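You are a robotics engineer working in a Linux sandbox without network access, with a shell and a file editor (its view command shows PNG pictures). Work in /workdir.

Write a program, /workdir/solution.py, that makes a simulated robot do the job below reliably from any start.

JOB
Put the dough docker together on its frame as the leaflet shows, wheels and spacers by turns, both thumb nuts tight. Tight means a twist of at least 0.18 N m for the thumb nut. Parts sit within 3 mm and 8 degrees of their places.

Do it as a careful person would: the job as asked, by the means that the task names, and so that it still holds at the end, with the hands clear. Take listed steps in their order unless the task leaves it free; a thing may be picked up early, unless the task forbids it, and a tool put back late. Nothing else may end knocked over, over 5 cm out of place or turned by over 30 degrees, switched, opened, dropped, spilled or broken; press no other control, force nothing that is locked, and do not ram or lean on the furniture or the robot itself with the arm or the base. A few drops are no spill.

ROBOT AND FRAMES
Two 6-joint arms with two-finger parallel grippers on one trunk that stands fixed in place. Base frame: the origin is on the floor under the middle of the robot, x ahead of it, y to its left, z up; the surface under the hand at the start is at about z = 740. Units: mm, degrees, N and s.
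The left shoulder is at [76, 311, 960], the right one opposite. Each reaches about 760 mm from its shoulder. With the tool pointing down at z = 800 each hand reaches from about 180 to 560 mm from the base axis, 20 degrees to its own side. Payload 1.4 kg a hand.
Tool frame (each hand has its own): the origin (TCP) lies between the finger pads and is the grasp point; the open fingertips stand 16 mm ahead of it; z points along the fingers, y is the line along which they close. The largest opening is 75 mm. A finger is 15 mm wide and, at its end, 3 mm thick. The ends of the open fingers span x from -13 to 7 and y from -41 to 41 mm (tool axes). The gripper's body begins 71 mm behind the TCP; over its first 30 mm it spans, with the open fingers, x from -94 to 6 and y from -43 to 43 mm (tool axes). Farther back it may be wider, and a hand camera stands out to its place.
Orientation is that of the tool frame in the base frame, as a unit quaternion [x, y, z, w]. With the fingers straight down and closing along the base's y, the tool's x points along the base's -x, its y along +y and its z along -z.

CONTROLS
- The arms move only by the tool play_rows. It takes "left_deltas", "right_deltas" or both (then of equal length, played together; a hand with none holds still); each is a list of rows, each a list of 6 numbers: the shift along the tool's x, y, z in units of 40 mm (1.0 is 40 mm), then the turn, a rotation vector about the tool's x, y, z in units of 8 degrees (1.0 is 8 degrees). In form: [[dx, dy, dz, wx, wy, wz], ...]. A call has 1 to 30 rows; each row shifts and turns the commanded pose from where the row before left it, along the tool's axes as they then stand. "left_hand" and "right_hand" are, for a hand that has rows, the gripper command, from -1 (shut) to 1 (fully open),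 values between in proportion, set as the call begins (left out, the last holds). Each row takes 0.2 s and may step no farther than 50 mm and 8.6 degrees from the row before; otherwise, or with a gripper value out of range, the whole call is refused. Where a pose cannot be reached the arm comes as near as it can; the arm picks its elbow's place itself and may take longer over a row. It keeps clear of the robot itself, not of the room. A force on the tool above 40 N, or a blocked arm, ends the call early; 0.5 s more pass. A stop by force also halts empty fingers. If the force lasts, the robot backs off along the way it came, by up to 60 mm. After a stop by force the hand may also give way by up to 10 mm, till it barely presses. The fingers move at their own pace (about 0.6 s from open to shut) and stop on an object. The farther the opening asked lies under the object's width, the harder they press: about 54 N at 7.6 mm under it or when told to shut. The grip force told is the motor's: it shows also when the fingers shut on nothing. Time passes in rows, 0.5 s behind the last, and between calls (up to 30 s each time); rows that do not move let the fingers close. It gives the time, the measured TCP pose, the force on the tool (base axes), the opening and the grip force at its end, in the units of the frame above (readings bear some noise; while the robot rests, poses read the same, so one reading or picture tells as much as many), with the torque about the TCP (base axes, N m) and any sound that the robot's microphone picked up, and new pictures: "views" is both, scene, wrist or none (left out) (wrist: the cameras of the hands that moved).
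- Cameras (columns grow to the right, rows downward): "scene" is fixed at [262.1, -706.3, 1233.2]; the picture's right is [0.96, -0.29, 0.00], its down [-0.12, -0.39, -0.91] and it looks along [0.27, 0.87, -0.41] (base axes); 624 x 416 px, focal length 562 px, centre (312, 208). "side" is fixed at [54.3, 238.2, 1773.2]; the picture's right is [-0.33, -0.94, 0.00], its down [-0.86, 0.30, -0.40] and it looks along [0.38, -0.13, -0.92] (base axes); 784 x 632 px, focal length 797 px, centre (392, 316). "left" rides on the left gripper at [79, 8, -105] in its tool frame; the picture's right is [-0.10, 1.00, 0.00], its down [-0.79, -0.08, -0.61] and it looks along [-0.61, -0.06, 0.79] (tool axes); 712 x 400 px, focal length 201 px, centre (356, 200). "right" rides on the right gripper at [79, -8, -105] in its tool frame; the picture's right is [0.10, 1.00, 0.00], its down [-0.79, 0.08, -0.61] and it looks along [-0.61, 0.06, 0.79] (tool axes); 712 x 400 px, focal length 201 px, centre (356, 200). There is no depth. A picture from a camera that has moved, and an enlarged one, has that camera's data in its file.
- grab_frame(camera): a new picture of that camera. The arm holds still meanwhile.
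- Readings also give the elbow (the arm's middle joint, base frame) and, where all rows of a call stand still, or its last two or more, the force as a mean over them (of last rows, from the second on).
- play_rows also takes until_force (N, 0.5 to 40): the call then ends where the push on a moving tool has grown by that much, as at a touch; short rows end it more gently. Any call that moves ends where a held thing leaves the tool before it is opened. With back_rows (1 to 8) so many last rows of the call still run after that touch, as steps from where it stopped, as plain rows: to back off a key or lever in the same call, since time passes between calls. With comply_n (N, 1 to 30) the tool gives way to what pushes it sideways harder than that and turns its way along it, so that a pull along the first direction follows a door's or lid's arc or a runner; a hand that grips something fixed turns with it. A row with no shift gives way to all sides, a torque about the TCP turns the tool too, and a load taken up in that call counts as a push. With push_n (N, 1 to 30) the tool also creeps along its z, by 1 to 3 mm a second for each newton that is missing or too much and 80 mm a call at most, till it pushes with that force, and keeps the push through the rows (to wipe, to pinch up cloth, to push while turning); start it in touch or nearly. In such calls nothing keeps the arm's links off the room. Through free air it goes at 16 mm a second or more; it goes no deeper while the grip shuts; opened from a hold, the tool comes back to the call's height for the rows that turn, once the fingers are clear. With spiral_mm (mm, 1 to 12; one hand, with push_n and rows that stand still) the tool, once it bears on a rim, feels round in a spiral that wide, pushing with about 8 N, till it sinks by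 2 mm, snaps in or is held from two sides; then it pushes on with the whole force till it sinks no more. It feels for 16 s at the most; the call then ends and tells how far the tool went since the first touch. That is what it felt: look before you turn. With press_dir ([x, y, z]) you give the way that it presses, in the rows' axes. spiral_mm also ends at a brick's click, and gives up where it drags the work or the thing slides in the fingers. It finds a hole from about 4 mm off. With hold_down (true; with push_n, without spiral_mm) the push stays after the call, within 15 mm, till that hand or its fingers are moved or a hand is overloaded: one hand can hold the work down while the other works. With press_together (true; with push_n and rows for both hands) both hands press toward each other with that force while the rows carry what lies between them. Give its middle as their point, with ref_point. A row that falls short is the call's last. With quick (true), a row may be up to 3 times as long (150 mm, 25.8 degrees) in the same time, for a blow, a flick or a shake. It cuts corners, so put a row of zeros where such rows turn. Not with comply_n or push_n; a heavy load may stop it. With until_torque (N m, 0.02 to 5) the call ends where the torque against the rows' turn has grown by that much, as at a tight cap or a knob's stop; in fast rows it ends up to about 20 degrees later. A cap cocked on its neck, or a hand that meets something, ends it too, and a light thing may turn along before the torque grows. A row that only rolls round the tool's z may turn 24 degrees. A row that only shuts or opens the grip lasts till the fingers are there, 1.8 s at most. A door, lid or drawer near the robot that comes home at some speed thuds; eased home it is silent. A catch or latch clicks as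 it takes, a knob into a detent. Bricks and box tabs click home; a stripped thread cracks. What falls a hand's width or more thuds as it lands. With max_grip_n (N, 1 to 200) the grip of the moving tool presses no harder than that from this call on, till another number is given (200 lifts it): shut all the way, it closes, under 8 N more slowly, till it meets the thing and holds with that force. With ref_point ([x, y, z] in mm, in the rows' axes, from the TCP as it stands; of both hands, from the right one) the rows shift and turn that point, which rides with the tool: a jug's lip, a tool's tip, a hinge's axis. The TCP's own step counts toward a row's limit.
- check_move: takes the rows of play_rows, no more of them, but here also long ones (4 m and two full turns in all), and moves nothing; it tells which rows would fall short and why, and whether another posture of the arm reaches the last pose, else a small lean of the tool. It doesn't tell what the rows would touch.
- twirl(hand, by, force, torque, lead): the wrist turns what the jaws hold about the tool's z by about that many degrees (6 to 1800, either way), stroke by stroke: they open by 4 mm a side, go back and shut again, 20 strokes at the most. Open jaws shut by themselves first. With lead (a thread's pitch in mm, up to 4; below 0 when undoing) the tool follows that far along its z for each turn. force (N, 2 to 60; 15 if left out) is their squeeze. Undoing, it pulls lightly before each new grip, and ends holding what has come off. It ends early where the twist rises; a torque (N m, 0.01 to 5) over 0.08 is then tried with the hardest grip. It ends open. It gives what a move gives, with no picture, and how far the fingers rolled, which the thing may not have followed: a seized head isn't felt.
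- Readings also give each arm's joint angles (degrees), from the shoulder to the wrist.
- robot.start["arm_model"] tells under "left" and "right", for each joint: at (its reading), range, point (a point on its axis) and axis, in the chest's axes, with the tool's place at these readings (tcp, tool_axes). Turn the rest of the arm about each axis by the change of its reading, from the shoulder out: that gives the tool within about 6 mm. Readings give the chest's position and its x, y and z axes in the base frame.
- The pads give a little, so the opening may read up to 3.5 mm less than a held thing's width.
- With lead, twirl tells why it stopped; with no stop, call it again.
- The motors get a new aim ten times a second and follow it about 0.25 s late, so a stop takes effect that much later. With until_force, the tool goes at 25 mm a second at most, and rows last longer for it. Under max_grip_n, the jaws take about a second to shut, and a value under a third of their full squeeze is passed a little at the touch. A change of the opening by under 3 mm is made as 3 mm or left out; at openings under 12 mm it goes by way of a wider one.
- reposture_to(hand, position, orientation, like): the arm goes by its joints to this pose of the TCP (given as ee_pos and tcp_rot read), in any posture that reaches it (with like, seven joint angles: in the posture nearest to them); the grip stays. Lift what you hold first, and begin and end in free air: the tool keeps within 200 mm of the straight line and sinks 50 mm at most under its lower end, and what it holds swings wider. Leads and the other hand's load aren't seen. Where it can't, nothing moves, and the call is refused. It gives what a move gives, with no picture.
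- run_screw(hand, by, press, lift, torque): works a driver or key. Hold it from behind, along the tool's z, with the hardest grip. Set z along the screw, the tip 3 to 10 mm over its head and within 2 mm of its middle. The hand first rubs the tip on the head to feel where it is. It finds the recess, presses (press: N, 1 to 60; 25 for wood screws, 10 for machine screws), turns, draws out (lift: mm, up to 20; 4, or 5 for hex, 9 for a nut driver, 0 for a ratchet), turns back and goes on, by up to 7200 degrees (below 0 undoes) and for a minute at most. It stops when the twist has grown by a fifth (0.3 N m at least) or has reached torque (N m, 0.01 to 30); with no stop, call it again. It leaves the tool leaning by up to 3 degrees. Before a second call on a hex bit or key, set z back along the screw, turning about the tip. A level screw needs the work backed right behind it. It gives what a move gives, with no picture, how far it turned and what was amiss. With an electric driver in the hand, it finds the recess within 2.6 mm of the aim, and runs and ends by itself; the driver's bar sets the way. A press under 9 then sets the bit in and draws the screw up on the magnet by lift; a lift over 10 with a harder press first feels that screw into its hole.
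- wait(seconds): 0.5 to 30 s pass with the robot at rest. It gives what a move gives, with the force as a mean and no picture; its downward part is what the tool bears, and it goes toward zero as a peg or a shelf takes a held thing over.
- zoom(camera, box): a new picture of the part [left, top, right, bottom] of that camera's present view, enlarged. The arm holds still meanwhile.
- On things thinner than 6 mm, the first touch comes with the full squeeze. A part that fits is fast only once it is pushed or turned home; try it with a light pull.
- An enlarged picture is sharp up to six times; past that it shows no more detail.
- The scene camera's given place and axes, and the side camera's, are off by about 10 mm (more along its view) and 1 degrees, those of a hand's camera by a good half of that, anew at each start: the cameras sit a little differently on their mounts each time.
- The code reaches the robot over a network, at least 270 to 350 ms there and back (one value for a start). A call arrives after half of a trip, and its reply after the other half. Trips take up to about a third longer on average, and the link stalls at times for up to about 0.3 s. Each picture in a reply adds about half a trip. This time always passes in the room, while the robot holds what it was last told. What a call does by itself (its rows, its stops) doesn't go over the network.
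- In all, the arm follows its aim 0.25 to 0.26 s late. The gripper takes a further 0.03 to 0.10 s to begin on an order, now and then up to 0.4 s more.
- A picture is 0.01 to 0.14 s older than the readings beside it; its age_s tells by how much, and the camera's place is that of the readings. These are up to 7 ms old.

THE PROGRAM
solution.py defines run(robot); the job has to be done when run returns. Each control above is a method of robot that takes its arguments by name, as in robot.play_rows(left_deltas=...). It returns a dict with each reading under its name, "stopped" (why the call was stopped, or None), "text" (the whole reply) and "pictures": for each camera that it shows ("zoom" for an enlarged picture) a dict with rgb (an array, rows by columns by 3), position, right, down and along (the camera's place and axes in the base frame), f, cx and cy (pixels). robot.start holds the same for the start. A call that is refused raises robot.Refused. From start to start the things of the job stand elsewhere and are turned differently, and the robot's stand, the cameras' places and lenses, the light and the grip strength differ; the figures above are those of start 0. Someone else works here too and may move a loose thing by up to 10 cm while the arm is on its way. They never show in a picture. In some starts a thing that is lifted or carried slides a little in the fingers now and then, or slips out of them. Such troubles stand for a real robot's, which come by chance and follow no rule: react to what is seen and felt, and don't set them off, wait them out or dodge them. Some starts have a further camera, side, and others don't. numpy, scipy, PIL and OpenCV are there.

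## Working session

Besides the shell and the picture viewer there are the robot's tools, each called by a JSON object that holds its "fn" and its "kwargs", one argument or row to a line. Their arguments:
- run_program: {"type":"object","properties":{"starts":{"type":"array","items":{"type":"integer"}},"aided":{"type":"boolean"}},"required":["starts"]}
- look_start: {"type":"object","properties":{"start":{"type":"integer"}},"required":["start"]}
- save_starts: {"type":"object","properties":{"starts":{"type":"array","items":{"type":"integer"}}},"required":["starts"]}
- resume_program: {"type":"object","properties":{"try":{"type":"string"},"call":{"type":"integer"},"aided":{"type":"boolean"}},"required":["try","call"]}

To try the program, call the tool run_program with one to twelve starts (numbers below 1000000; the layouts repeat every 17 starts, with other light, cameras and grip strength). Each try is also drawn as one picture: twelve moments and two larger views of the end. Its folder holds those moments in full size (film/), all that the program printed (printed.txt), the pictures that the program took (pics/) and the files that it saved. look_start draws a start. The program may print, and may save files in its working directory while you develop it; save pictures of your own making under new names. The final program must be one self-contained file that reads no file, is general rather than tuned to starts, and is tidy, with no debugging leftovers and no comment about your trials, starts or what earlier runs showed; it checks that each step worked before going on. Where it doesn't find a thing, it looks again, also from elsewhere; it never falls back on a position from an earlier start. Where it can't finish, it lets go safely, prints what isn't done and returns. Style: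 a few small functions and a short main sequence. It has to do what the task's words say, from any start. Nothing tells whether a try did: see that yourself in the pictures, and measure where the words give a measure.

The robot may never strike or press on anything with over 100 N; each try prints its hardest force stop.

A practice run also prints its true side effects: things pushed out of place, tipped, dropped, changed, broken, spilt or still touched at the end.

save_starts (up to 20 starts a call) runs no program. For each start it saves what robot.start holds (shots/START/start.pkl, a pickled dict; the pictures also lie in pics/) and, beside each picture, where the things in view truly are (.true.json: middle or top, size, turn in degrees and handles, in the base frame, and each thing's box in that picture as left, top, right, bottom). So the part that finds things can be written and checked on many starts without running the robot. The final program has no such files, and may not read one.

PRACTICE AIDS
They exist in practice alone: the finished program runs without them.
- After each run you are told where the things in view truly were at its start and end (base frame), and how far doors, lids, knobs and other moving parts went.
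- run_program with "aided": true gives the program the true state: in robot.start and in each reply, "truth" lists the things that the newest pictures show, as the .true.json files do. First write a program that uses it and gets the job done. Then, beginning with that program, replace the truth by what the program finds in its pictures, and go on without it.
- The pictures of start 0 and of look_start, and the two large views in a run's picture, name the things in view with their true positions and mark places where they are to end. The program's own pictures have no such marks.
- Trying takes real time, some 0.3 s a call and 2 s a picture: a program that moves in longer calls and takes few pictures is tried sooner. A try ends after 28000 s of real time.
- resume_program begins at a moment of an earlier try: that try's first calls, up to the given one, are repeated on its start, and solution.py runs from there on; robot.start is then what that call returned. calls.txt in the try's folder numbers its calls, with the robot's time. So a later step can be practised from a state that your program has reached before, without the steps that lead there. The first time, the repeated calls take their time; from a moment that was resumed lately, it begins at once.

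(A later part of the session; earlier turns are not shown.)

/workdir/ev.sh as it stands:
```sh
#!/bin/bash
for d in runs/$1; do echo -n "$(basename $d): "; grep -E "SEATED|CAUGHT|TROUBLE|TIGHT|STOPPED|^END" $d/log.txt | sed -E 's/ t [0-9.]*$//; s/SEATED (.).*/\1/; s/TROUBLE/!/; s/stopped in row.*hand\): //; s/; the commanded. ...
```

{"fn": "run_program", "kwargs": {
  "starts": [68,69,70,71,72,73,74,75,76,77,78,79]
}}

```text
start 68: the program ran to its end; ended at 1630 s after 907 calls; force stops 0; side effects: none; picture: runs/031_start68/film.png
truly, at the start (base frame, mm): spiked wheel middle [292.0, -45.0, 746.0], turned -132.0 degrees; spacer ring middle [390.0, 77.0, 746.0], turned 87.0 degrees; spiked wheel middle [594.0, -71.0, 746.0], turned 95.0 degrees; spacer ring middle [390.0, 405.0, 746.0], turned -1.0 degrees; spiked wheel middle [419.0, -145.0, 746.0], turned -114.0 degrees; spacer ring middle [580.0, 465.0, 746.0], turned -176.0 degrees; spiked wheel middle [590.0, -178.0, 746.0], turned 177.0 degrees; docker handle middle [624.0, 320.0, 761.0], turned 126.0 degrees; side plate middle [487.0, 370.0, 761.0], turned -90.0 degrees; thumb nut middle [340.0, 148.0, 747.0], turned -34.0 degrees; thumb nut middle [501.0, 156.0, 753.0], turned 176.0 degrees; mozzarella slice middle [457.0, -362.0, 754.0], turned 30.0 degrees; mozzarella slice middle [460.0, -298.0, 754.0], turned -30.0 degrees; mushroom cap middle [523.0, -362.0, 756.0], turned 67.0 degrees; black olive middle [526.0, -298.0, 757.0], turned 7.0 degrees; pizza base middle [557.0, -585.0, 761.0], turned -90.0 degrees
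truly, at the end (base frame, mm): spiked wheel middle [507.0, 66.0, 768.0], turned -80.0 degrees; spacer ring middle [508.0, 66.0, 804.0], turned 42.0 degrees; spiked wheel middle [508.0, 66.0, 840.0], turned 91.0 degrees; spacer ring middle [508.0, 66.0, 828.0], turned -102.0 degrees; spiked wheel middle [507.0, 66.0, 792.0], turned -113.0 degrees; spacer ring middle [507.0, 66.0, 780.0], turned 139.0 degrees; spiked wheel middle [508.0, 66.0, 816.0], turned -174.0 degrees; docker handle middle [505.0, -40.0, 804.0], turned -91.0 degrees; side plate middle [507.0, 41.0, 851.0], turned 88.0 degrees; thumb nut middle [506.0, 14.0, 861.0], turned 125.0 degrees; thumb nut middle [508.0, 66.0, 860.0], turned -157.0 degrees; mozzarella slice middle [457.0, -362.0, 754.0], turned 30.0 degrees; mozzarella slice middle [460.0, -298.0, 754.0], turned -30.0 degrees; mushroom cap middle [523.0, -362.0, 756.0], turned 67.0 degrees; black olive middle [526.0, -298.0, 757.0], turned 7.0 degrees; parts board middle [537.0, 320.0, 762.0], turned -90.0 degrees

start 69: the program ran to its end; ended at 1683 s after 922 calls; force stops 0; side effects: none; picture: runs/031_start69/film.png
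truly, at the start (base frame, mm): spiked wheel middle [381.0, -155.0, 746.0], turned 104.0 degrees; spacer ring middle [433.0, -5.0, 746.0], turned 70.0 degrees; spiked wheel middle [629.0, -4.0, 746.0], turned 73.0 degrees; spacer ring middle [304.0, -47.0, 746.0], turned 149.0 degrees; spiked wheel middle [477.0, -257.0, 746.0], turned 18.0 degrees; spacer ring middle [624.0, 259.0, 746.0], turned 94.0 degrees; spiked wheel middle [563.0, -255.0, 746.0], turned 71.0 degrees; docker handle middle [526.0, 334.0, 763.0], turned -111.0 degrees; side plate middle [391.0, 314.0, 761.0], turned -102.0 degrees; thumb nut middle [320.0, 237.0, 752.0], turned -128.0 degrees; thumb nut middle [434.0, 254.0, 757.0], turned 144.0 degrees; dough docker frame middle [507.0, -60.0, 810.0], turned -90.0 degrees; parts board middle [430.0, 255.0, 762.0], turned -102.0 degrees; mozzarella slice middle [460.0, -398.0, 754.0], turned -30.0 degrees; black olive middle [526.0, -398.0, 757.0], turned 7.0 degrees; mozzarella slice middle [457.0, -462.0, 754.0], turned 30.0 degrees
truly, at the end (base frame, mm): spiked wheel middle [507.0, -34.0, 792.0], turned 96.0 degrees; spacer ring middle [507.0, -33.0, 780.0], turned -5.0 degrees; spiked wheel middle [507.0, -34.0, 840.0], turned 70.0 degrees; spacer ring middle [507.0, -34.0, 804.0], turned 59.0 degrees; spiked wheel middle [507.0, -34.0, 816.0], turned 43.0 degrees; spacer ring middle [507.0, -34.0, 828.0], turned 43.0 degrees; spiked wheel middle [508.0, -34.0, 768.0], turned 60.0 degrees; docker handle middle [506.0, -140.0, 804.0], turned -91.0 degrees; side plate middle [507.0, -58.0, 851.0], turned 88.0 degrees; thumb nut middle [508.0, -33.0, 860.0], turned 135.0 degrees; thumb nut middle [507.0, -85.0, 861.0], turned -97.0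 degrees; mozzarella slice middle [460.0, -398.0, 754.0], turned -30.0 degrees; parts board middle [430.0, 255.0, 762.0], turned -102.0 degrees; mozzarella slice middle [457.0, -462.0, 754.0], turned 30.0 degrees; black olive middle [526.0, -398.0, 757.0], turned 7.0 degrees; mushroom cap middle [523.0, -462.0, 756.0], turned 67.0 degrees

start 70: the program ran to its end; ended at 1591 s after 952 calls; force stops 0; side effects: none; picture: runs/031_start70/film.png
truly, at the start (base frame, mm): spiked wheel middle [378.0, -121.0, 746.0], turned 34.0 degrees; spacer ring middle [513.0, -270.0, 746.0], turned -109.0 degrees; spiked wheel middle [636.0, -166.0, 746.0], turned 154.0 degrees; spacer ring middle [604.0, 17.0, 746.0], turned 113.0 degrees; spiked wheel middle [432.0, -298.0, 746.0], turned -140.0 degrees; spacer ring middle [400.0, -190.0, 746.0], turned -151.0 degrees; spiked wheel middle [597.0, -309.0, 746.0], turned -87.0 degrees; docker handle middle [382.0, 111.0, 751.0], turned 93.0 degrees; side plate middle [511.0, 289.0, 761.0], turned -95.0 degrees; thumb nut middle [348.0, 297.0, 747.0], turned -174.0 degrees; thumb nut middle [557.0, 214.0, 757.0], turned -159.0 degrees; dough docker frame middle [507.0, -60.0, 810.0], turned -90.0 degrees; mozzarella slice middle [460.0, -398.0, 754.0], turned -30.0 degrees; parts board middle [556.0, 235.0, 762.0], turned -95.0 degrees; black olive middle [526.0, -398.0, 757.0], turned 7.0 degrees; mozzarella slice middle [457.0, -462.0, 754.0], turned 30.0 degrees
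truly, at the end (base frame, mm): spiked wheel middle [507.0, -34.0, 768.0], turned 35.0 degrees; spacer ring middle [508.0, -34.0, 780.0], turned -76.0 degrees; spiked wheel middle [508.0, -34.0, 840.0], turned 160.0 degrees; spacer ring middle [508.0, -34.0, 828.0], turned 106.0 degrees; spiked wheel middle [508.0, -34.0, 816.0], turned -100.0 degrees; spacer ring middle [508.0, -34.0, 804.0], turned 168.0 degrees; spiked wheel middle [508.0, -34.0, 792.0], turned -114.0 degrees; docker handle middle [505.0, -140.0, 804.0], turned -91.0 degrees; side plate middle [507.0, -59.0, 851.0], turned 88.0 degrees; thumb nut middle [508.0, -34.0, 860.0], turned 145.0 degrees; thumb nut middle [506.0, -86.0, 861.0], turned -85.0 degrees; mozzarella slice middle [460.0, -398.0, 754.0], turned -30.0 degrees; mozzarella slice middle [457.0, -462.0, 754.0], turned 30.0 degrees; black olive middle [526.0, -398.0, 757.0], turned 7.0 degrees; mushroom cap middle [523.0, -462.0, 756.0], turned 67.0 degrees; parts board middle [556.0, 235.0, 762.0], turned -95.0 degrees

start 71: the program ran to its end; ended at 1471 s after 904 calls; force stops 0; side effects: none; picture: runs/031_start71/film.png
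truly, at the start (base frame, mm): spiked wheel middle [412.0, -171.0, 746.0], turned 179.0 degrees; spacer ring middle [419.0, 15.0, 746.0], turned 146.0 degrees; spiked wheel middle [535.0, -211.0, 746.0], turned 5.0 degrees; spacer ring middle [615.0, -183.0, 746.0], turned 146.0 degrees; spiked wheel middle [330.0, -166.0, 746.0], turned 169.0 degrees; spacer ring middle [638.0, -228.0, 746.0], turned -132.0 degrees; spiked wheel middle [596.0, -295.0, 746.0], turned -73.0 degrees; docker handle middle [638.0, 100.0, 751.0], turned 65.0 degrees; side plate middle [501.0, 283.0, 761.0], turned -99.0 degrees; thumb nut middle [365.0, 242.0, 747.0], turned -34.0 degrees; thumb nut middle [520.0, 204.0, 757.0], turned 159.0 degrees; dough docker frame middle [507.0, -60.0, 810.0], turned -90.0 degrees; mozzarella slice middle [460.0, -398.0, 754.0], turned -30.0 degrees; parts board middle [543.0, 226.0, 762.0], turned -99.0 degrees; black olive middle [526.0, -398.0, 757.0], turned 7.0 degrees; mozzarella slice middle [457.0, -462.0, 754.0], turned 30.0 degrees
truly, at the end (base frame, mm): spiked wheel middle [507.0, -35.0, 840.0], turned 120.0 degrees; spacer ring middle [507.0, -35.0, 780.0], turned 85.0 degrees; spiked wheel middle [508.0, -35.0, 792.0], turned 0.0 degrees; spacer ring middle [508.0, -35.0, 804.0], turned 166.0 degrees; spiked wheel middle [508.0, -35.0, 768.0], turned 174.0 degrees; spacer ring middle [507.0, -35.0, 828.0], turned -96.0 degrees; spiked wheel middle [508.0, -35.0, 816.0], turned -50.0 degrees; docker handle middle [506.0, -140.0, 804.0], turned -91.0 degrees; side plate middle [507.0, -59.0, 851.0], turned 88.0 degrees; thumb nut middle [508.0, -34.0, 860.0], turned -68.0 degrees; thumb nut middle [506.0, -86.0, 861.0], turned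 -113.0 degrees; mozzarella slice middle [460.0, -398.0, 754.0], turned -30.0 degrees; mozzarella slice middle [457.0, -462.0, 754.0], turned 30.0 degrees; black olive middle [526.0, -398.0, 757.0], turned 7.0 degrees; mushroom cap middle [523.0, -462.0, 756.0], turned 67.0 degrees; prep board middle [557.0, -430.0, 744.0], turned -90.0 degrees

start 72: the program ran to its end; ended at 1904 s after 1155 calls; force stops 0; side effects: none; picture: runs/031_start72/film.png
truly, at the start (base frame, mm): spiked wheel middle [428.0, -165.0, 746.0], turned -108.0 degrees; spacer ring middle [391.0, -4.0, 746.0], turned 166.0 degrees; spiked wheel middle [684.0, -203.0, 746.0], turned -2.0 degrees; spacer ring middle [477.0, -61.0, 746.0], turned -40.0 degrees; spiked wheel middle [536.0, -289.0, 746.0], turned 178.0 degrees; spacer ring middle [427.0, -53.0, 746.0], turned 103.0 degrees; spiked wheel middle [686.0, -309.0, 746.0], turned 177.0 degrees; docker handle middle [610.0, 356.0, 758.0], turned 26.0 degrees; side plate middle [511.0, 302.0, 761.0], turned -97.0 degrees; thumb nut middle [450.0, 151.0, 753.0], turned 44.0 degrees; thumb nut middle [518.0, 99.0, 747.0], turned -107.0 degrees; dough docker frame middle [557.0, -60.0, 810.0], turned -90.0 degrees; mozzarella slice middle [510.0, -398.0, 754.0], turned -30.0 degrees; parts board middle [555.0, 246.0, 762.0], turned -97.0 degrees; mozzarella slice middle [507.0, -462.0, 754.0], turned 30.0 degrees; black olive middle [576.0, -398.0, 757.0], turned 7.0 degrees
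truly, at the end (base frame, mm): spiked wheel middle [558.0, -34.0, 840.0], turned -107.0 degrees; spacer ring middle [558.0, -34.0, 828.0], turned -179.0 degrees; spiked wheel middle [558.0, -34.0, 816.0], turned 6.0 degrees; spacer ring middle [558.0, -34.0, 780.0], turned -30.0 degrees; spiked wheel middle [558.0, -33.0, 768.0], turned 150.0 degrees; spacer ring middle [558.0, -34.0, 804.0], turned 82.0 degrees; spiked wheel middle [558.0, -34.0, 792.0], turned 179.0 degrees; docker handle middle [556.0, -139.0, 804.0], turned -91.0 degrees; side plate middle [557.0, -58.0, 851.0], turned 88.0 degrees; thumb nut middle [558.0, -33.0, 860.0], turned 177.0 degrees; thumb nut middle [557.0, -85.0, 861.0], turned -33.0 degrees; mozzarella slice middle [510.0, -398.0, 754.0], turned -30.0 degrees; mozzarella slice middle [507.0, -462.0, 754.0], turned 30.0 degrees; parts board middle [555.0, 246.0, 762.0], turned -97.0 degrees; black olive middle [576.0, -398.0, 757.0], turned 7.0 degrees; mushroom cap middle [573.0, -462.0, 756.0], turned 67.0 degrees

start 73: the program ran to its end; ended at 1512 s after 882 calls; force stops 0; side effects: none; picture: runs/031_start73/film.png
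truly, at the start (base frame, mm): spiked wheel middle [361.0, -49.0, 746.0], turned 100.0 degrees; spacer ring middle [506.0, -227.0, 746.0], turned -54.0 degrees; spiked wheel middle [573.0, -205.0, 746.0], turned 100.0 degrees; spacer ring middle [357.0, 136.0, 746.0], turned -63.0 degrees; spiked wheel middle [321.0, -226.0, 746.0], turned 145.0 degrees; spacer ring middle [657.0, -149.0, 746.0], turned 22.0 degrees; spiked wheel middle [658.0, -295.0, 746.0], turned 96.0 degrees; docker handle middle [464.0, 178.0, 761.0], turned 140.0 degrees; side plate middle [508.0, 317.0, 761.0], turned -99.0 degrees; thumb nut middle [599.0, 27.0, 747.0], turned -73.0 degrees; thumb nut middle [541.0, 86.0, 747.0], turned -148.0 degrees; dough docker frame middle [507.0, -60.0, 810.0], turned -90.0 degrees; mozzarella slice middle [460.0, -398.0, 754.0], turned -30.0 degrees; black olive middle [526.0, -398.0, 757.0], turned 7.0 degrees; mozzarella slice middle [457.0, -462.0, 754.0], turned 30.0 degrees; mushroom cap middle [523.0, -462.0, 756.0], turned 67.0 degrees
truly, at the end (base frame, mm): spiked wheel middle [508.0, -34.0, 768.0], turned 70.0 degrees; spacer ring middle [508.0, -33.0, 804.0], turned -85.0 degrees; spiked wheel middle [508.0, -33.0, 792.0], turned 70.0 degrees; spacer ring middle [507.0, -33.0, 780.0], turned -124.0 degrees; spiked wheel middle [508.0, -33.0, 840.0], turned 85.0 degrees; spacer ring middle [508.0, -33.0, 828.0], turned 33.0 degrees; spiked wheel middle [508.0, -33.0, 816.0], turned 77.0 degrees; docker handle middle [506.0, -140.0, 804.0], turned -91.0 degrees; side plate middle [507.0, -59.0, 851.0], turned 89.0 degrees; thumb nut middle [507.0, -33.0, 860.0], turned -2.0 degrees; thumb nut middle [506.0, -85.0, 861.0], turned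 -76.0 degrees; mozzarella slice middle [460.0, -398.0, 754.0], turned -30.0 degrees; mozzarella slice middle [457.0, -462.0, 754.0], turned 30.0 degrees; black olive middle [526.0, -398.0, 757.0], turned 7.0 degrees; mushroom cap middle [523.0, -462.0, 756.0], turned 67.0 degrees; parts board middle [550.0, 260.0, 762.0], turned -99.0 degrees

start 74: the program ran to its end; ended at 1604 s after 977 calls; force stops 0; side effects: none; picture: runs/031_start74/film.png
truly, at the start (base frame, mm): spiked wheel middle [404.0, -139.0, 746.0], turned 17.0 degrees; spacer ring middle [569.0, -7.0, 746.0], turned -107.0 degrees; spiked wheel middle [636.0, -130.0, 746.0], turned -119.0 degrees; spacer ring middle [679.0, -55.0, 746.0], turned 174.0 degrees; spiked wheel middle [323.0, -268.0, 746.0], turned -116.0 degrees; spacer ring middle [416.0, -68.0, 746.0], turned -25.0 degrees; spiked wheel middle [522.0, -273.0, 746.0], turned 124.0 degrees; docker handle middle [510.0, 246.0, 761.0], turned 64.0 degrees; side plate middle [464.0, 263.0, 761.0], turned -90.0 degrees; thumb nut middle [432.0, 68.0, 747.0], turned 65.0 degrees; thumb nut middle [492.0, 168.0, 757.0], turned -96.0 degrees; dough docker frame middle [507.0, -60.0, 810.0], turned -90.0 degrees; mozzarella slice middle [460.0, -398.0, 754.0], turned -30.0 degrees; black olive middle [526.0, -398.0, 757.0], turned 7.0 degrees; mozzarella slice middle [457.0, -462.0, 754.0], turned 30.0 degrees; parts board middle [513.0, 213.0, 762.0], turned -90.0 degrees
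truly, at the end (base frame, mm): spiked wheel middle [508.0, -34.0, 792.0], turned 23.0 degrees; spacer ring middle [508.0, -34.0, 828.0], turned -54.0 degrees; spiked wheel middle [508.0, -34.0, 840.0], turned -126.0 degrees; spacer ring middle [508.0, -34.0, 804.0], turned 167.0 degrees; spiked wheel middle [508.0, -34.0, 816.0], turned -61.0 degrees; spacer ring middle [508.0, -34.0, 780.0], turned -102.0 degrees; spiked wheel middle [508.0, -34.0, 768.0], turned 136.0 degrees; docker handle middle [506.0, -140.0, 804.0], turned -91.0 degrees; side plate middle [507.0, -59.0, 851.0], turned 88.0 degrees; thumb nut middle [506.0, -86.0, 861.0], turned 151.0 degrees; thumb nut middle [508.0, -34.0, 860.0], turned -33.0 degrees; mozzarella slice middle [460.0, -398.0, 754.0], turned -30.0 degrees; mozzarella slice middle [457.0, -462.0, 754.0], turned 30.0 degrees; black olive middle [526.0, -398.0, 757.0], turned 7.0 degrees; mushroom cap middle [523.0, -462.0, 756.0], turned 67.0 degrees; parts board middle [513.0, 213.0, 762.0], turned -90.0 degrees

start 75: the program ran to its end; ended at 1500 s after 872 calls; force stops 0; side effects: none; picture: runs/031_start75/film.png
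truly, at the start (base frame, mm): spiked wheel middle [367.0, -127.0, 746.0], turned -43.0 degrees; spacer ring middle [509.0, 102.0, 746.0], turned 147.0 degrees; spiked wheel middle [609.0, -175.0, 746.0], turned 36.0 degrees; spacer ring middle [406.0, 17.0, 746.0], turned 134.0 degrees; spiked wheel middle [349.0, -296.0, 746.0], turned 124.0 degrees; spacer ring middle [354.0, 138.0, 746.0], turned -153.0 degrees; spiked wheel middle [450.0, -247.0, 746.0], turned 158.0 degrees; docker handle middle [570.0, 326.0, 761.0], turned 14.0 degrees; side plate middle [430.0, 325.0, 761.0], turned -90.0 degrees; thumb nut middle [414.0, 66.0, 747.0], turned 50.0 degrees; thumb nut middle [616.0, -62.0, 747.0], turned -125.0 degrees; dough docker frame middle [507.0, -60.0, 810.0], turned -90.0 degrees; mozzarella slice middle [460.0, -398.0, 754.0], turned -30.0 degrees; black olive middle [526.0, -398.0, 757.0], turned 7.0 degrees; mozzarella slice middle [457.0, -462.0, 754.0], turned 30.0 degrees; mushroom cap middle [523.0, -462.0, 756.0], turned 67.0 degrees
truly, at the end (base frame, mm): spiked wheel middle [508.0, -34.0, 768.0], turned -48.0 degrees; spacer ring middle [508.0, -34.0, 804.0], turned 107.0 degrees; spiked wheel middle [508.0, -34.0, 840.0], turned 51.0 degrees; spacer ring middle [508.0, -34.0, 780.0], turned 105.0 degrees; spiked wheel middle [508.0, -34.0, 816.0], turned -171.0 degrees; spacer ring middle [508.0, -34.0, 828.0], turned -165.0 degrees; spiked wheel middle [508.0, -34.0, 792.0], turned 175.0 degrees; docker handle middle [506.0, -140.0, 804.0], turned -91.0 degrees; side plate middle [507.0, -59.0, 851.0], turned 89.0 degrees; thumb nut middle [506.0, -86.0, 861.0], turned 107.0 degrees; thumb nut middle [508.0, -34.0, 860.0],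 turned -70.0 degrees; mozzarella slice middle [460.0, -398.0, 754.0], turned -30.0 degrees; mozzarella slice middle [457.0, -462.0, 754.0], turned 30.0 degrees; parts board middle [481.0, 276.0, 762.0], turned -90.0 degrees; black olive middle [526.0, -398.0, 757.0], turned 7.0 degrees; mushroom cap middle [523.0, -462.0, 756.0], turned 67.0 degrees

start 76: the program ran to its end; ended at 1644 s after 1051 calls; force stops 0; side effects: none; picture: runs/031_start76/film.png
truly, at the start (base frame, mm): spiked wheel middle [360.0, -81.0, 746.0], turned 14.0 degrees; spacer ring middle [641.0, 250.0, 746.0], turned -155.0 degrees; spiked wheel middle [613.0, -19.0, 746.0], turned 45.0 degrees; spacer ring middle [446.0, -88.0, 746.0], turned -117.0 degrees; spiked wheel middle [423.0, -210.0, 746.0], turned -129.0 degrees; spacer ring middle [417.0, 63.0, 746.0], turned 108.0 degrees; spiked wheel middle [548.0, -273.0, 746.0], turned -44.0 degrees; docker handle middle [362.0, 160.0, 761.0], turned 179.0 degrees; side plate middle [365.0, 285.0, 761.0], turned -91.0 degrees; thumb nut middle [381.0, 203.0, 757.0], turned 158.0 degrees; thumb nut middle [414.0, 254.0, 757.0], turned 104.0 degrees; parts board middle [415.0, 234.0, 762.0], turned -91.0 degrees; dough docker frame middle [507.0, -60.0, 810.0], turned -90.0 degrees; mozzarella slice middle [460.0, -398.0, 754.0], turned -30.0 degrees; black olive middle [526.0, -398.0, 757.0], turned 7.0 degrees; mozzarella slice middle [457.0, -462.0, 754.0], turned 30.0 degrees
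truly, at the end (base frame, mm): spiked wheel middle [508.0, -34.0, 768.0], turned -7.0 degrees; spacer ring middle [508.0, -34.0, 828.0], turned 166.0 degrees; spiked wheel middle [508.0, -34.0, 816.0], turned 69.0 degrees; spacer ring middle [508.0, -34.0, 804.0], turned -175.0 degrees; spiked wheel middle [508.0, -34.0, 840.0], turned -54.0 degrees; spacer ring middle [508.0, -34.0, 780.0], turned 75.0 degrees; spiked wheel middle [508.0, -34.0, 792.0], turned -31.0 degrees; docker handle middle [506.0, -140.0, 804.0], turned -91.0 degrees; side plate middle [507.0, -59.0, 851.0], turned 88.0 degrees; thumb nut middle [507.0, -86.0, 861.0], turned -152.0 degrees; thumb nut middle [508.0, -34.0, 860.0], turned -160.0 degrees; mozzarella slice middle [460.0, -398.0, 754.0], turned -30.0 degrees; parts board middle [415.0, 234.0, 762.0], turned -91.0 degrees; mozzarella slice middle [457.0, -462.0, 754.0], turned 30.0 degrees; black olive middle [526.0, -398.0, 757.0], turned 7.0 degrees; mushroom cap middle [523.0, -462.0, 756.0], turned 67.0 degrees

start 77: the program ran to its end; ended at 851 s after 469 calls; force stops 0; side effects: none; picture: runs/031_start77/film.png
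truly, at the start (base frame, mm): spiked wheel middle [414.0, -96.0, 746.0], turned 27.0 degrees; spacer ring middle [765.0, 206.0, 746.0], turned -82.0 degrees; spiked wheel middle [536.0, -155.0, 746.0], turned 96.0 degrees; spacer ring middle [685.0, 111.0, 746.0], turned -82.0 degrees; spiked wheel middle [340.0, -190.0, 746.0], turned 133.0 degrees; spacer ring middle [589.0, 441.0, 746.0], turned 177.0 degrees; spiked wheel middle [551.0, -236.0, 746.0], turned -62.0 degrees; docker handle middle [689.0, 10.0, 751.0], turned 92.0 degrees; side plate middle [524.0, 307.0, 761.0], turned -87.0 degrees; thumb nut middle [475.0, 204.0, 753.0], turned -128.0 degrees; thumb nut middle [568.0, 224.0, 757.0], turned -113.0 degrees; dough docker frame middle [557.0, -10.0, 810.0], turned -90.0 degrees; mozzarella slice middle [510.0, -348.0, 754.0], turned -30.0 degrees; parts board middle [577.0, 260.0, 762.0], turned -87.0 degrees; black olive middle [576.0, -348.0, 757.0], turned 7.0 degrees; mozzarella slice middle [507.0, -412.0, 754.0], turned 30.0 degrees
truly, at the end (base frame, mm): spiked wheel middle [557.0, 16.0, 768.0], turned 28.0 degrees; spacer ring middle [558.0, 16.0, 828.0], turned -66.0 degrees; spiked wheel middle [558.0, 16.0, 840.0], turned 114.0 degrees; spacer ring middle [558.0, 16.0, 804.0], turned -98.0 degrees; spiked wheel middle [558.0, 16.0, 792.0], turned 136.0 degrees; spacer ring middle [557.0, 16.0, 780.0], turned 135.0 degrees; spiked wheel middle [558.0, 16.0, 816.0], turned -30.0 degrees; docker handle middle [689.0, 10.0, 751.0], turned 92.0 degrees; side plate middle [524.0, 307.0, 761.0], turned -87.0 degrees; thumb nut middle [475.0, 204.0, 753.0], turned -128.0 degrees; thumb nut middle [568.0, 224.0, 757.0], turned -113.0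 degrees; mozzarella slice middle [510.0, -348.0, 754.0], turned -30.0 degrees; mozzarella slice middle [507.0, -412.0, 754.0], turned 30.0 degrees; black olive middle [576.0, -348.0, 757.0], turned 7.0 degrees; mushroom cap middle [573.0, -412.0, 756.0], turned 67.0 degrees; parts board middle [577.0, 260.0, 762.0], turned -87.0 degrees
Stopped, because no handle was found where a hand can take it. Not done: handle, side plate, thumb nut, thumb nut

start 78: the program ran to its end; ended at 1569 s after 939 calls; force stops 0; side effects: none; picture: runs/031_start78/film.png
truly, at the start (base frame, mm): spiked wheel middle [373.0, -129.0, 746.0], turned 169.0 degrees; spacer ring middle [289.0, 212.0, 746.0], turned 174.0 degrees; spiked wheel middle [636.0, -103.0, 746.0], turned 80.0 degrees; spacer ring middle [580.0, 347.0, 746.0], turned -32.0 degrees; spiked wheel middle [460.0, -261.0, 746.0], turned 114.0 degrees; spacer ring middle [616.0, 31.0, 746.0], turned -141.0 degrees; spiked wheel middle [574.0, -245.0, 746.0], turned 30.0 degrees; docker handle middle [591.0, 90.0, 760.0], turned 58.0 degrees; side plate middle [528.0, 262.0, 761.0], turned -98.0 degrees; thumb nut middle [355.0, 187.0, 747.0], turned -46.0 degrees; thumb nut middle [542.0, 164.0, 757.0], turned -5.0 degrees; dough docker frame middle [507.0, -60.0, 810.0], turned -90.0 degrees; mozzarella slice middle [460.0, -398.0, 754.0], turned -30.0 degrees; parts board middle [570.0, 205.0, 762.0], turned -98.0 degrees; black olive middle [526.0, -398.0, 757.0], turned 7.0 degrees; mozzarella slice middle [457.0, -462.0, 754.0], turned 30.0 degrees
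truly, at the end (base frame, mm): spiked wheel middle [507.0, -34.0, 768.0], turned 173.0 degrees; spacer ring middle [507.0, -34.0, 804.0], turned 116.0 degrees; spiked wheel middle [507.0, -34.0, 840.0], turned 87.0 degrees; spacer ring middle [507.0, -34.0, 780.0], turned -70.0 degrees; spiked wheel middle [507.0, -34.0, 816.0], turned 152.0 degrees; spacer ring middle [507.0, -34.0, 828.0], turned -146.0 degrees; spiked wheel middle [507.0, -34.0, 792.0], turned 2.0 degrees; docker handle middle [505.0, -140.0, 804.0], turned -91.0 degrees; side plate middle [507.0, -59.0, 851.0], turned 88.0 degrees; thumb nut middle [506.0, -86.0, 861.0], turned 16.0 degrees; thumb nut middle [508.0, -34.0, 860.0], turned 30.0 degrees; mozzarella slice middle [460.0, -398.0, 754.0], turned -30.0 degrees; mozzarella slice middle [457.0, -462.0, 754.0], turned 30.0 degrees; black olive middle [526.0, -398.0, 757.0], turned 7.0 degrees; mushroom cap middle [523.0, -462.0, 756.0], turned 67.0 degrees; prep board middle [557.0, -430.0, 744.0], turned -90.0 degrees

start 79: the program ran to its end; ended at 1697 s after 1158 calls; force stops 0; side effects: none; picture: runs/031_start79/film.png
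truly, at the start (base frame, mm): spiked wheel middle [515.0, -138.0, 746.0], turned -106.0 degrees; spacer ring middle [438.0, -23.0, 746.0], turned -56.0 degrees; spiked wheel middle [629.0, -150.0, 746.0], turned -62.0 degrees; spacer ring middle [462.0, 40.0, 746.0], turned -131.0 degrees; spiked wheel middle [374.0, -255.0, 746.0], turned 86.0 degrees; spacer ring middle [704.0, 179.0, 746.0], turned 107.0 degrees; spiked wheel middle [566.0, -246.0, 746.0], turned 171.0 degrees; docker handle middle [570.0, 364.0, 760.0], turned -100.0 degrees; side plate middle [503.0, 302.0, 761.0], turned -89.0 degrees; thumb nut middle [388.0, -8.0, 747.0], turned -22.0 degrees; thumb nut middle [507.0, 177.0, 757.0], turned 61.0 degrees; mozzarella slice middle [510.0, -348.0, 754.0], turned -30.0 degrees; dough docker frame middle [557.0, -10.0, 810.0], turned -90.0 degrees; mozzarella slice middle [507.0, -412.0, 754.0], turned 30.0 degrees; parts board middle [554.0, 253.0, 762.0], turned -89.0 degrees; black olive middle [576.0, -348.0, 757.0], turned 7.0 degrees
truly, at the end (base frame, mm): spiked wheel middle [558.0, 15.0, 768.0], turned -109.0 degrees; spacer ring middle [557.0, 15.0, 780.0], turned -65.0 degrees; spiked wheel middle [557.0, 15.0, 816.0], turned -62.0 degrees; spacer ring middle [557.0, 15.0, 804.0], turned -103.0 degrees; spiked wheel middle [557.0, 15.0, 840.0], turned 161.0 degrees; spacer ring middle [557.0, 15.0, 828.0], turned 79.0 degrees; spiked wheel middle [557.0, 15.0, 792.0], turned 174.0 degrees; docker handle middle [556.0, -91.0, 804.0], turned -91.0 degrees; side plate middle [557.0, -10.0, 851.0], turned -92.0 degrees; thumb nut middle [556.0, -36.0, 861.0], turned 18.0 degrees; thumb nut middle [558.0, 16.0, 860.0], turned 97.0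 degrees; mozzarella slice middle [510.0, -348.0, 754.0], turned -30.0 degrees; mozzarella slice middle [507.0, -412.0, 754.0], turned 30.0 degrees; parts board middle [554.0, 253.0, 762.0], turned -89.0 degrees; black olive middle [576.0, -348.0, 757.0], turned 7.0 degrees; mushroom cap middle [573.0, -412.0, 756.0], turned 67.0 degrees
```

```bash
cd /workdir; ./ev.sh '031_*' | grep . | cut -c1-330; grep -nE "^plan|rake|TROUBLE|SEATED|identify handle|approach|CHECKP" runs/031_start77/log.txt | cut -c1-170 | head -90
```

```text
031_start68:  w; s; w; s; w; s; w; h; s; t; TIGHT 21 12.92 firm 5; ! the thumb nut is not seen; t; TIGHT 22 14.11 firm 8; END 1629.50 184.20;
031_start69:  w; s; w; s; w; s; w; h; s; t; TIGHT 21 13.51 firm 7; t; TIGHT 22 13.71 firm 8; END 1683.00 203.34;
031_start70:  w; s; w; s; w; s; ! the fingers missed the wheel; w; h; STOPPED play_rows the held thing left the tool; ! the left arm was stopped: the held thing left the tool; s; t; TIGHT 21 12.78 firm 4; t; TIGHT 22 14.22 firm 8; END 1590.80 142.92;
031_start71:  w; s; w; s; w; s; w; h; s; t; TIGHT 21 12.97 firm 3; t; TIGHT 22 13.71 firm 8; END 1470.90 111.40;
031_start72:  ! a wheel is no longer where it was; w; s; w; s; w; s; w; h; ! the side plate is not seen; s; t; TIGHT 22 13.93 firm 5; t; TIGHT 22 13.80 firm 8; END 1903.50 153.33;
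031_start73:  w; s; w; s; w; s; w; h; s; t; TIGHT 22 13.25 firm 6; t; TIGHT 22 13.75 firm 8; END 1511.40 128.60;
031_start74:  w; s; CAUGHT 80.59; CAUGHT 77.47; CAUGHT 74.46; w; s; w; s; w; h; STOPPED play_rows the held thing left the tool; ! the left arm was stopped: the held thing left the tool; s; t; TIGHT 22 13.35 firm 4; t; TIGHT 22 13.64 firm 8; END 1604.30 117.72;
031_start75:  w; s; w; ! a spacer is no longer where it was; s; w; s; w; h; s; t; TIGHT 22 13.94 firm 6; t; TIGHT 22 13.55 firm 8; END 1499.60 81.42;
031_start76:  w; s; w; s; ! a wheel is no longer where it was; w; s; w; h; s; t; TIGHT 21 12.79 firm 3; t; TIGHT 22 13.91 firm 8; END 1643.80 131.85;
031_start77:  w; s; w; s; ! a wheel is no longer where it was; w; s; w; ! no handle found x8; END 850.50 188.60;
031_start78:  w; s; w; s; w; s; w; h; s; t; TIGHT 21 13.24 firm 3; t; TIGHT 22 13.73 firm 8; END 1568.70 125.27;
031_start79:  w; s; w; s; w; s; w; h; s; t; TIGHT 21 13.08 firm 4; t; TIGHT 22 13.57 firm 8; END 1696.70 129.85;
12:  identify handle [687.   -50.74] 0.92 [687.49 -46.19 745.58]
23:CHECKPOINT survey call 57 time 66.50
24:plan wh@406,-95 l c1.5 t37 h-4 t 66.50
26:  approach [-1.86 -4.96  2.04] 0.73 cost 0.53
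64:SEATED wheel t 159.10
65:CHECKPOINT step0 call 115 time 159.10
66:plan sp@577,441 l c2.3 t37 h0 t 159.10
68:  approach [-2.23  0.41 -3.43] 0.17 cost 0.95
95:SEATED spacer t 215.40
96:CHECKPOINT step1 call 154 time 215.40
97:plan wh@332,-189 l c1.5 t37 h5 t 215.40
99:  approach [-0.36 -4.44  4.53] 1.00 cost 0.57
128:SEATED wheel t 274.30
129:CHECKPOINT step2 call 194 time 274.30
130:plan sp@672,112 l c2.7 t42 h1 t 274.30
133:  approach [ 2.32 -2.21 -1.65] 0.45 cost 1.30
158:SEATED spacer t 324.40
159:CHECKPOINT step3 call 233 time 324.40
160:plan wh@526,-151 r c1.9 t42 h-29 t 324.40
162:TROUBLE a wheel is no longer where it was
163:plan wh@541,-232 r c1.9 t42 h-34 t 338.00
165:  approach [ 0.53 -5.52 -1.02] 0.90 cost 0.53
193:SEATED wheel t 398.20
194:CHECKPOINT step4 call 280 time 398.20
196:rake [np.float64(inf), np.float64(inf), np.float64(inf), np.float64(6.060465589273548), np.float64(inf), np.float64(4.3807791625166335), np.float64(inf), np.float64(3
198:  raked [ 5.23 -0.53  5.64] [2.5, 0.3, -0.5]
200:rake [np.float64(inf), np.float64(2.744577830993502), np.float64(inf), np.float64(2.4802451895656374), np.float64(inf), np.float64(2.50194648829175), np.float64(inf),
202:  raked [ 5.95 -1.65  5.77] [1.5, 0.5, -0.2]
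205:plan sp@697,211 l c3.1 t43 h-22 t 436.10
208:  approach [ 3.26  2.85 -3.36] 0.18 cost 1.71
236:SEATED spacer t 497.10
237:CHECKPOINT step5 call 346 time 497.10
240:plan wh@455,-132 l c1.6 t37 h-3 t 501.00
242:  approach [-1.79 -6.67  2.17] 0.82 cost 0.64
268:SEATED wheel t 563.80
269:CHECKPOINT step6 call 394 time 563.80
270:  identify handle [683.25 -43.9 ] 0.96 [685.08 -44.89 749.77]
271:rake [np.float64(inf), np.float64(inf), np.float64(inf), np.float64(inf), np.float64(inf), np.float64(inf), np.float64(inf), np.float64(inf), np.float64(inf), np.floa
272:rake [np.float64(inf), np.float64(inf), np.float64(inf), np.float64(inf), np.float64(inf), np.float64(inf), np.float64(inf), np.float64(inf), np.float64(inf), np.floa
273:TROUBLE no handle was found where a hand can take it
275:  identify handle [681.    48.26] 0.81 [685.94 -44.69 746.76]
276:  identify handle [679.77 -41.08] 0.97 [685.08 -44.67 749.93]
277:rake [np.float64(inf), np.float64(inf), np.float64(inf), np.float64(inf), np.float64(inf), np.float64(inf), np.float64(inf), np.float64(inf), np.float64(inf), np.floa
278:rake [np.float64(inf), np.float64(inf), np.float64(inf), np.float64(inf), np.float64(inf), np.float64(inf), np.float64(inf), np.float64(inf), np.float64(inf), np.floa
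279:TROUBLE no handle was found where a hand can take it
281:  identify handle [681.    51.26] 0.87 [698.27  22.4  735.79]
282:  identify handle [664.25  37.46] 0.84 [680.53 -40.19 753.51]
283:plan ha@680,-40 l c21.2 t-17 h114 ->341,-13 y29 T89 t 606.90
284:  identify handle [680.53 -40.19] 0.98 [682.   -45.25 748.46]
285:  approach [ 1.47 -5.06 -6.79] 2.43 cost inf
286:  identify handle [682.   -45.25] 0.98 [684.89 -44.73 749.62]
287:rake [np.float64(inf), np.float64(inf), np.float64(inf), np.float64(inf), np.float64(inf), np.float64(inf), np.float64(inf), np.float64(inf), np.float64(inf), np.floa
288:rake [np.float64(inf), np.float64(inf), np.float64(inf), np.float64(inf), np.float64(inf), np.float64(inf), np.float64(inf), np.float64(inf), np.float64(inf), np.floa
289:TROUBLE no handle was found where a hand can take it
291:  identify handle [681.    48.26] 0.87 [675.9  -41.13 753.16]
292:plan ha@678,-42 l c19.2 t-13 h115 ->341,-13 y29 T89 t 659.80
293:  identify handle [678.72 -42.81] 1.00 [682.08 -44.49 748.62]
294:  approach [ 3.35 -1.68 -2.49] 2.23 cost inf
295:  identify handle [682.08 -44.49] 0.96 [684.83 -44.36 749.64]
296:rake [np.float64(inf), np.float64(inf), np.float64(inf), np.float64(inf), np.float64(inf), np.float64(inf), np.float64(inf), np.float64(inf), np.float64(inf), np.floa
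297:rake [np.float64(inf), np.float64(inf), np.float64(inf), np.float64(inf), np.float64(inf), np.float64(inf), np.float64(inf), np.float64(inf), np.float64(inf), np.floa
298:TROUBLE no handle was found where a hand can take it
300:  identify handle [678.   -11.74] 0.86 [687.61 -47.25 746.01]
301:  identify handle [678.1 -41.6] 0.98 [684.91 -44.78 749.62]
302:rake [np.float64(inf), np.float64(inf), np.float64(inf), np.float64(inf), np.float64(inf), np.float64(inf), np.float64(inf), np.float64(inf), np.float64(inf), np.floa
303:rake [np.float64(inf), np.float64(inf), np.float64(inf), np.float64(inf), np.float64(inf), np.float64(inf), np.float64(inf), np.float64(inf), np.float64(inf), np.floa
304:TROUBLE no handle was found where a hand can take it
306:  identify handle [681.    48.26] 0.84 [687.14 -44.9  746.24]
307:  identify handle [679.7  -40.54] 0.97 [685.13 -44.97 749.99]
308:rake [np.float64(inf), np.float64(inf), np.float64(inf), np.float64(inf), np.float64(inf), np.float64(inf), np.float64(inf), np.float64(inf), np.float64(inf), np.floa
309:rake [np.float64(inf), np.float64(inf), np.float64(inf), np.float64(inf), np.float64(inf), np.float64(inf), np.float64(inf), np.float64(inf), np.float64(inf), np.floa
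310:TROUBLE no handle was found where a hand can take it
312:  identify handle [681.    48.26] 0.87 [677.86 -41.31 751.8 ]
313:plan ha@678,-41 l c28.9 t-13 h115 ->341,-13 y29 T89 t 747.80
314:  identify handle [678.84 -41.88] 0.96 [682.17 -44.99 748.41]
315:  approach [ 3.33 -3.11 -2.68] 1.71 cost inf
316:  identify handle [682.17 -44.99] 0.95 [685.15 -44.92 749.67]
317:rake [np.float64(inf), np.float64(inf), np.float64(inf), np.float64(inf), np.float64(inf), np.float64(inf), np.float64(inf), np.float64(inf), np.float64(inf), np.floa
318:rake [np.float64(inf), np.float64(inf), np.float64(inf), np.float64(inf), np.float64(inf), np.float64(inf), np.float64(inf), np.float64(inf), np.float64(inf), np.floa
319:TROUBLE no handle was found where a hand can take it
321:  identify handle [684.    48.26] 0.85 [676.91 -39.64 753.09]
322:plan ha@679,-41 l c30.9 t-13 h115 ->341,-13 y29 T89 t 799.30
323:  identify handle [679.45 -41.13] 0.97 [681.68 -44.78 748.71]
324:  approach [ 2.24 -3.65 -2.55] 2.48 cost inf
325:  identify handle [681.68 -44.78] 0.96 [684.95 -45.03 749.51]
326:rake [np.float64(inf), np.float64(inf), np.float64(inf), np.float64(inf), np.float64(inf), np.float64(inf), np.float64(inf), np.float64(inf), np.float64(inf), np.floa
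327:rake [np.float64(inf), np.float64(inf), np.float64(inf), np.float64(inf), np.float64(inf), np.float64(inf), np.float64(inf), np.float64(inf), np.float64(inf), np.floa
328:TROUBLE no handle was found where a hand can take it
```

```bash
cd /workdir && grep -nE "^plan|rake|TROUBLE|SEATED|identify handle" runs/030_start60/log.txt | cut -c1-150 | head -50; cat t42.py
```

```text
12:  identify handle [690.  -49.1] 0.87 [688.63 -49.81 744.29]
28:plan aside ha@677,-43 l c18.2 t25 h-65 ->357,8 y59 T89 t 85.30
29:  identify handle [677.46 -43.46] 0.87 [680.64 -54.   748.31]
36:plan wh@406,-93 l c1.5 t37 h-4 t 154.60
66:SEATED wheel t 220.60
68:plan sp@578,439 l c2.3 t38 h0 t 220.60
95:SEATED spacer t 271.80
97:plan wh@330,-191 l c1.5 t38 h5 t 271.80
129:SEATED wheel t 342.80
131:plan sp@672,110 l c2.6 t43 h2 t 342.80
155:SEATED spacer t 387.90
157:plan wh@526,-149 r c1.9 t42 h-29 t 387.90
197:SEATED wheel t 473.10
200:rake [np.float64(inf), np.float64(inf), np.float64(inf), np.float64(inf), np.float64(inf), np.float64(6.782092537235134), np.float64(inf), np.floa
202:  raked [ 4.25 -1.36  7.  ] [4.1, -0.7, -1.4]
204:rake [np.float64(inf), np.float64(2.7186754056819273), np.float64(inf), np.float64(2.6085759316512), np.float64(inf), np.float64(2.598516941311313
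206:  raked [ 5.21 -1.37  7.11] [1.2, -0.7, -0.8]
209:plan sp@695,211 l c3.0 t43 h-22 t 512.00
237:SEATED spacer t 563.80
239:plan wh@540,-238 r c1.7 t43 h-26 t 563.80
263:SEATED wheel t 615.00
265:plan ha@361,8 l c3.6 t16 h96 t 615.00
266:  identify handle [361.46   8.9 ] 0.88 [357.12  14.11 750.  ]
292:SEATED handle t 672.40
294:plan si@514,306 l c4.6 t50 h-88 t 672.40
302:TROUBLE the side plate is not where it should be
303:plan si@507,305 l c6.0 t47 h93 t 698.20
318:TROUBLE the side plate is not where it should be
319:plan si@506,300 l c7.8 t50 h-89 t 758.80
408:SEATED side plate t 962.60
410:plan th@558,222 l c2.7 t42 h-14 t 962.60
430:SEATED thumb nut t 1025.40
588:plan th@463,202 l c7.0 t25 h-14 ->360,107 y0 T0 t 1407.60
597:plan th@358,107 l c2.7 t37 h63 t 1472.10
665:SEATED thumb nut t 1609.10
exec(open('/workdir/solution.py').read())
import sys
def why(b,arm,thing,T):
    q=arm.angles(T)-arm.offsets;j=np.minimum(q-arm.limits[0],arm.limits[1]-q)
    p,m=hand_points(thing.kind.opening);c=apply(T,p)
    gaps=[(clearance(t.solids,c,m),t.kind.name[:4]) for t in b.things if t is not thing]+[(clearance(b.bounds,c,m),'bnd'),((c[:,2]-TABLE-m).min(),'tab')]
    g=min(gaps);return 'sl%4d j%d:%3d g%4.1f %s'%(arm.slack(T),np.argmin(j),np.degrees(j.min()),*g)
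if __name__=='__main__':
  b=RESTORE(sys.argv[1]);h=b.of(HANDLE)[0];print(b.nest[:3,3],h.pose)
  for t in b.things:print(t.kind.name,t.place,t.loose)
  h.pose=shifted(h.pose,[float(x) for x in sys.argv[2:5]])
  for arm in b.arms:
    for s,spin in enumerate(HANDLE.spins):
        for k,hold in enumerate(HANDLE.holds):
            T=h.pose@spin@hold
            if T[2,2]<0 and arm.slack(T)>-15:print(arm.side[0],s,k,'t%d h%d'%(np.degrees(np.arcsin(-T[2,0])),np.degrees(bearing(np.cross(T[:3,1],Z)))),why(b,arm,h,T),hand_costs(b,arm,h,T[None]))
```

View /workdir/runs/031_start77/film.png

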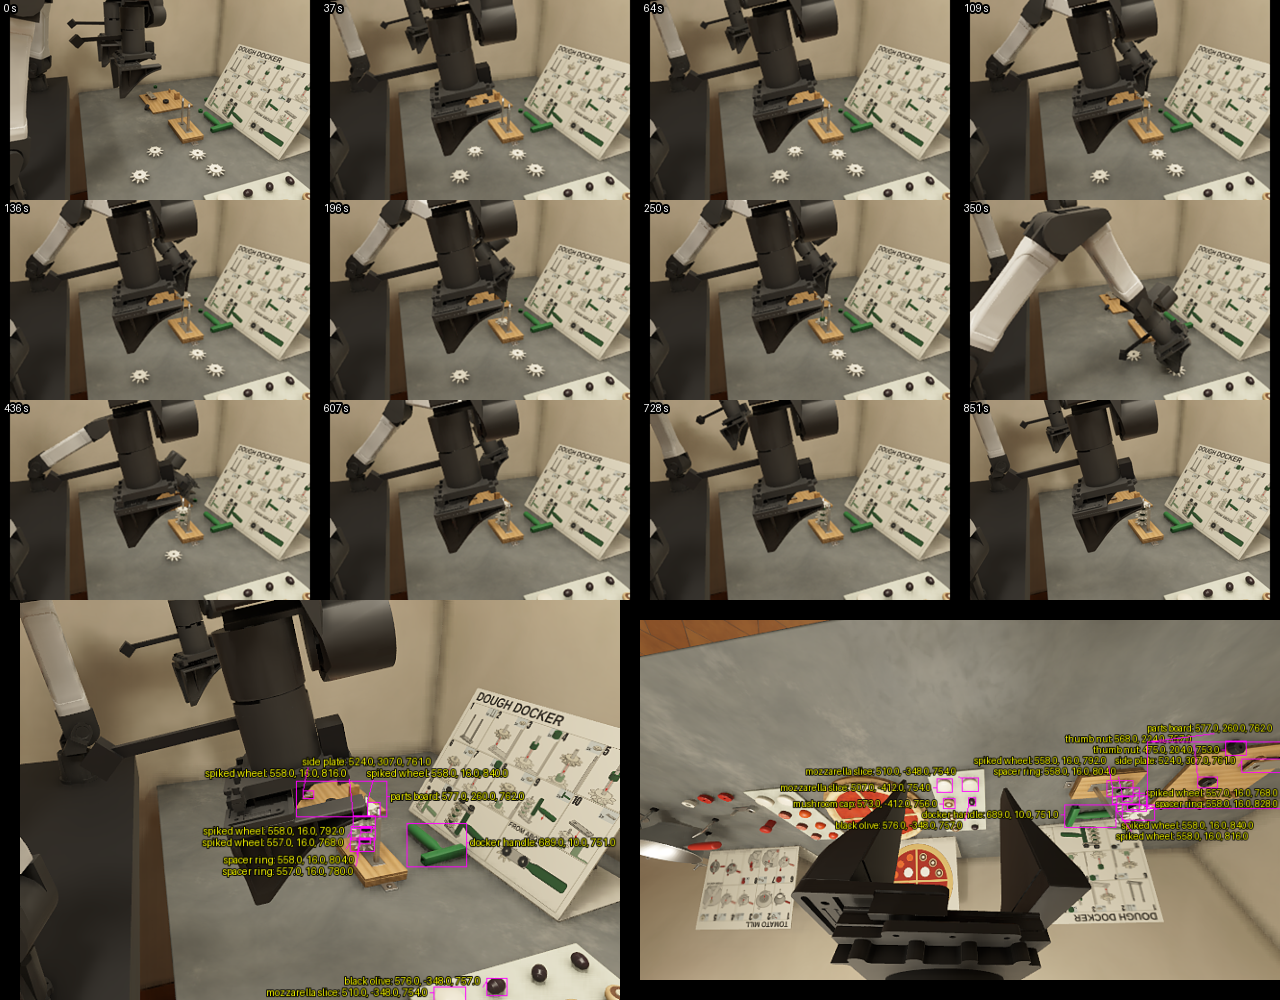

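```bash
cd /workdir && python3 t42.py runs/031_start77/cp_survey.pkl -2 0 4 2>&1 | cut -c1-120 | awk 'NR<22 || ($0 ~ /sl/)' | head -150
```

```text
[548.71 -10.74 759.  ] [[ -0.03  -0.04   1.   679.39]
 [  1.     0.     0.03 -41.41]
 [ -0.     1.     0.04 751.48]
 [  0.     0.     0.     1.  ]]
frame [548.71 -10.74 759.  ] False
leaflet [734.78 -46.67 740.62] False
board [565.07 260.5  750.25] False
handle [679.39 -41.41 751.48] True
wheel [ 332.5  -189.82  746.12] True
wheel [406.14 -95.28 746.13] True
wheel [ 526.45 -151.69  746.09] True
wheel [ 541.71 -232.27  746.12] True
spacer [577.64 441.71 746.08] True
spacer [672.99 112.79 746.05] True
spacer [751.25 207.92 746.03] True
thumb nut [463.79 204.46 754.54] True
thumb nut [557.7  224.27 759.83] True
side plate [514.89 308.01 760.52] True
l 0 87 t15 h-87 sl   2 j2: 30 g 3.5 tab [3.07]
l 0 89 t25 h-87 sl  20 j1: 46 g 3.9 tab [1.55]
l 0 90 t-15 h92 sl  21 j5: 12 g 2.9 tab [1.8]
r 0 41 t-30 h-177 sl -13 j5:-37 g 3.2 fram [inf]
r 0 56 t49 h2 sl -12 j2: 11 g-9.2 fram [inf]
r 0 58 t53 h2 sl   0 j2: 25 g-11.8 fram [inf]
r 0 73 t49 h16 sl  -6 j2: 11 g-9.1 fram [inf]
r 0 77 t53 h16 sl   6 j2: 35 g-11.7 fram [inf]
r 0 91 t-15 h-87 sl -14 j5:  5 g 2.9 tab [inf]
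```

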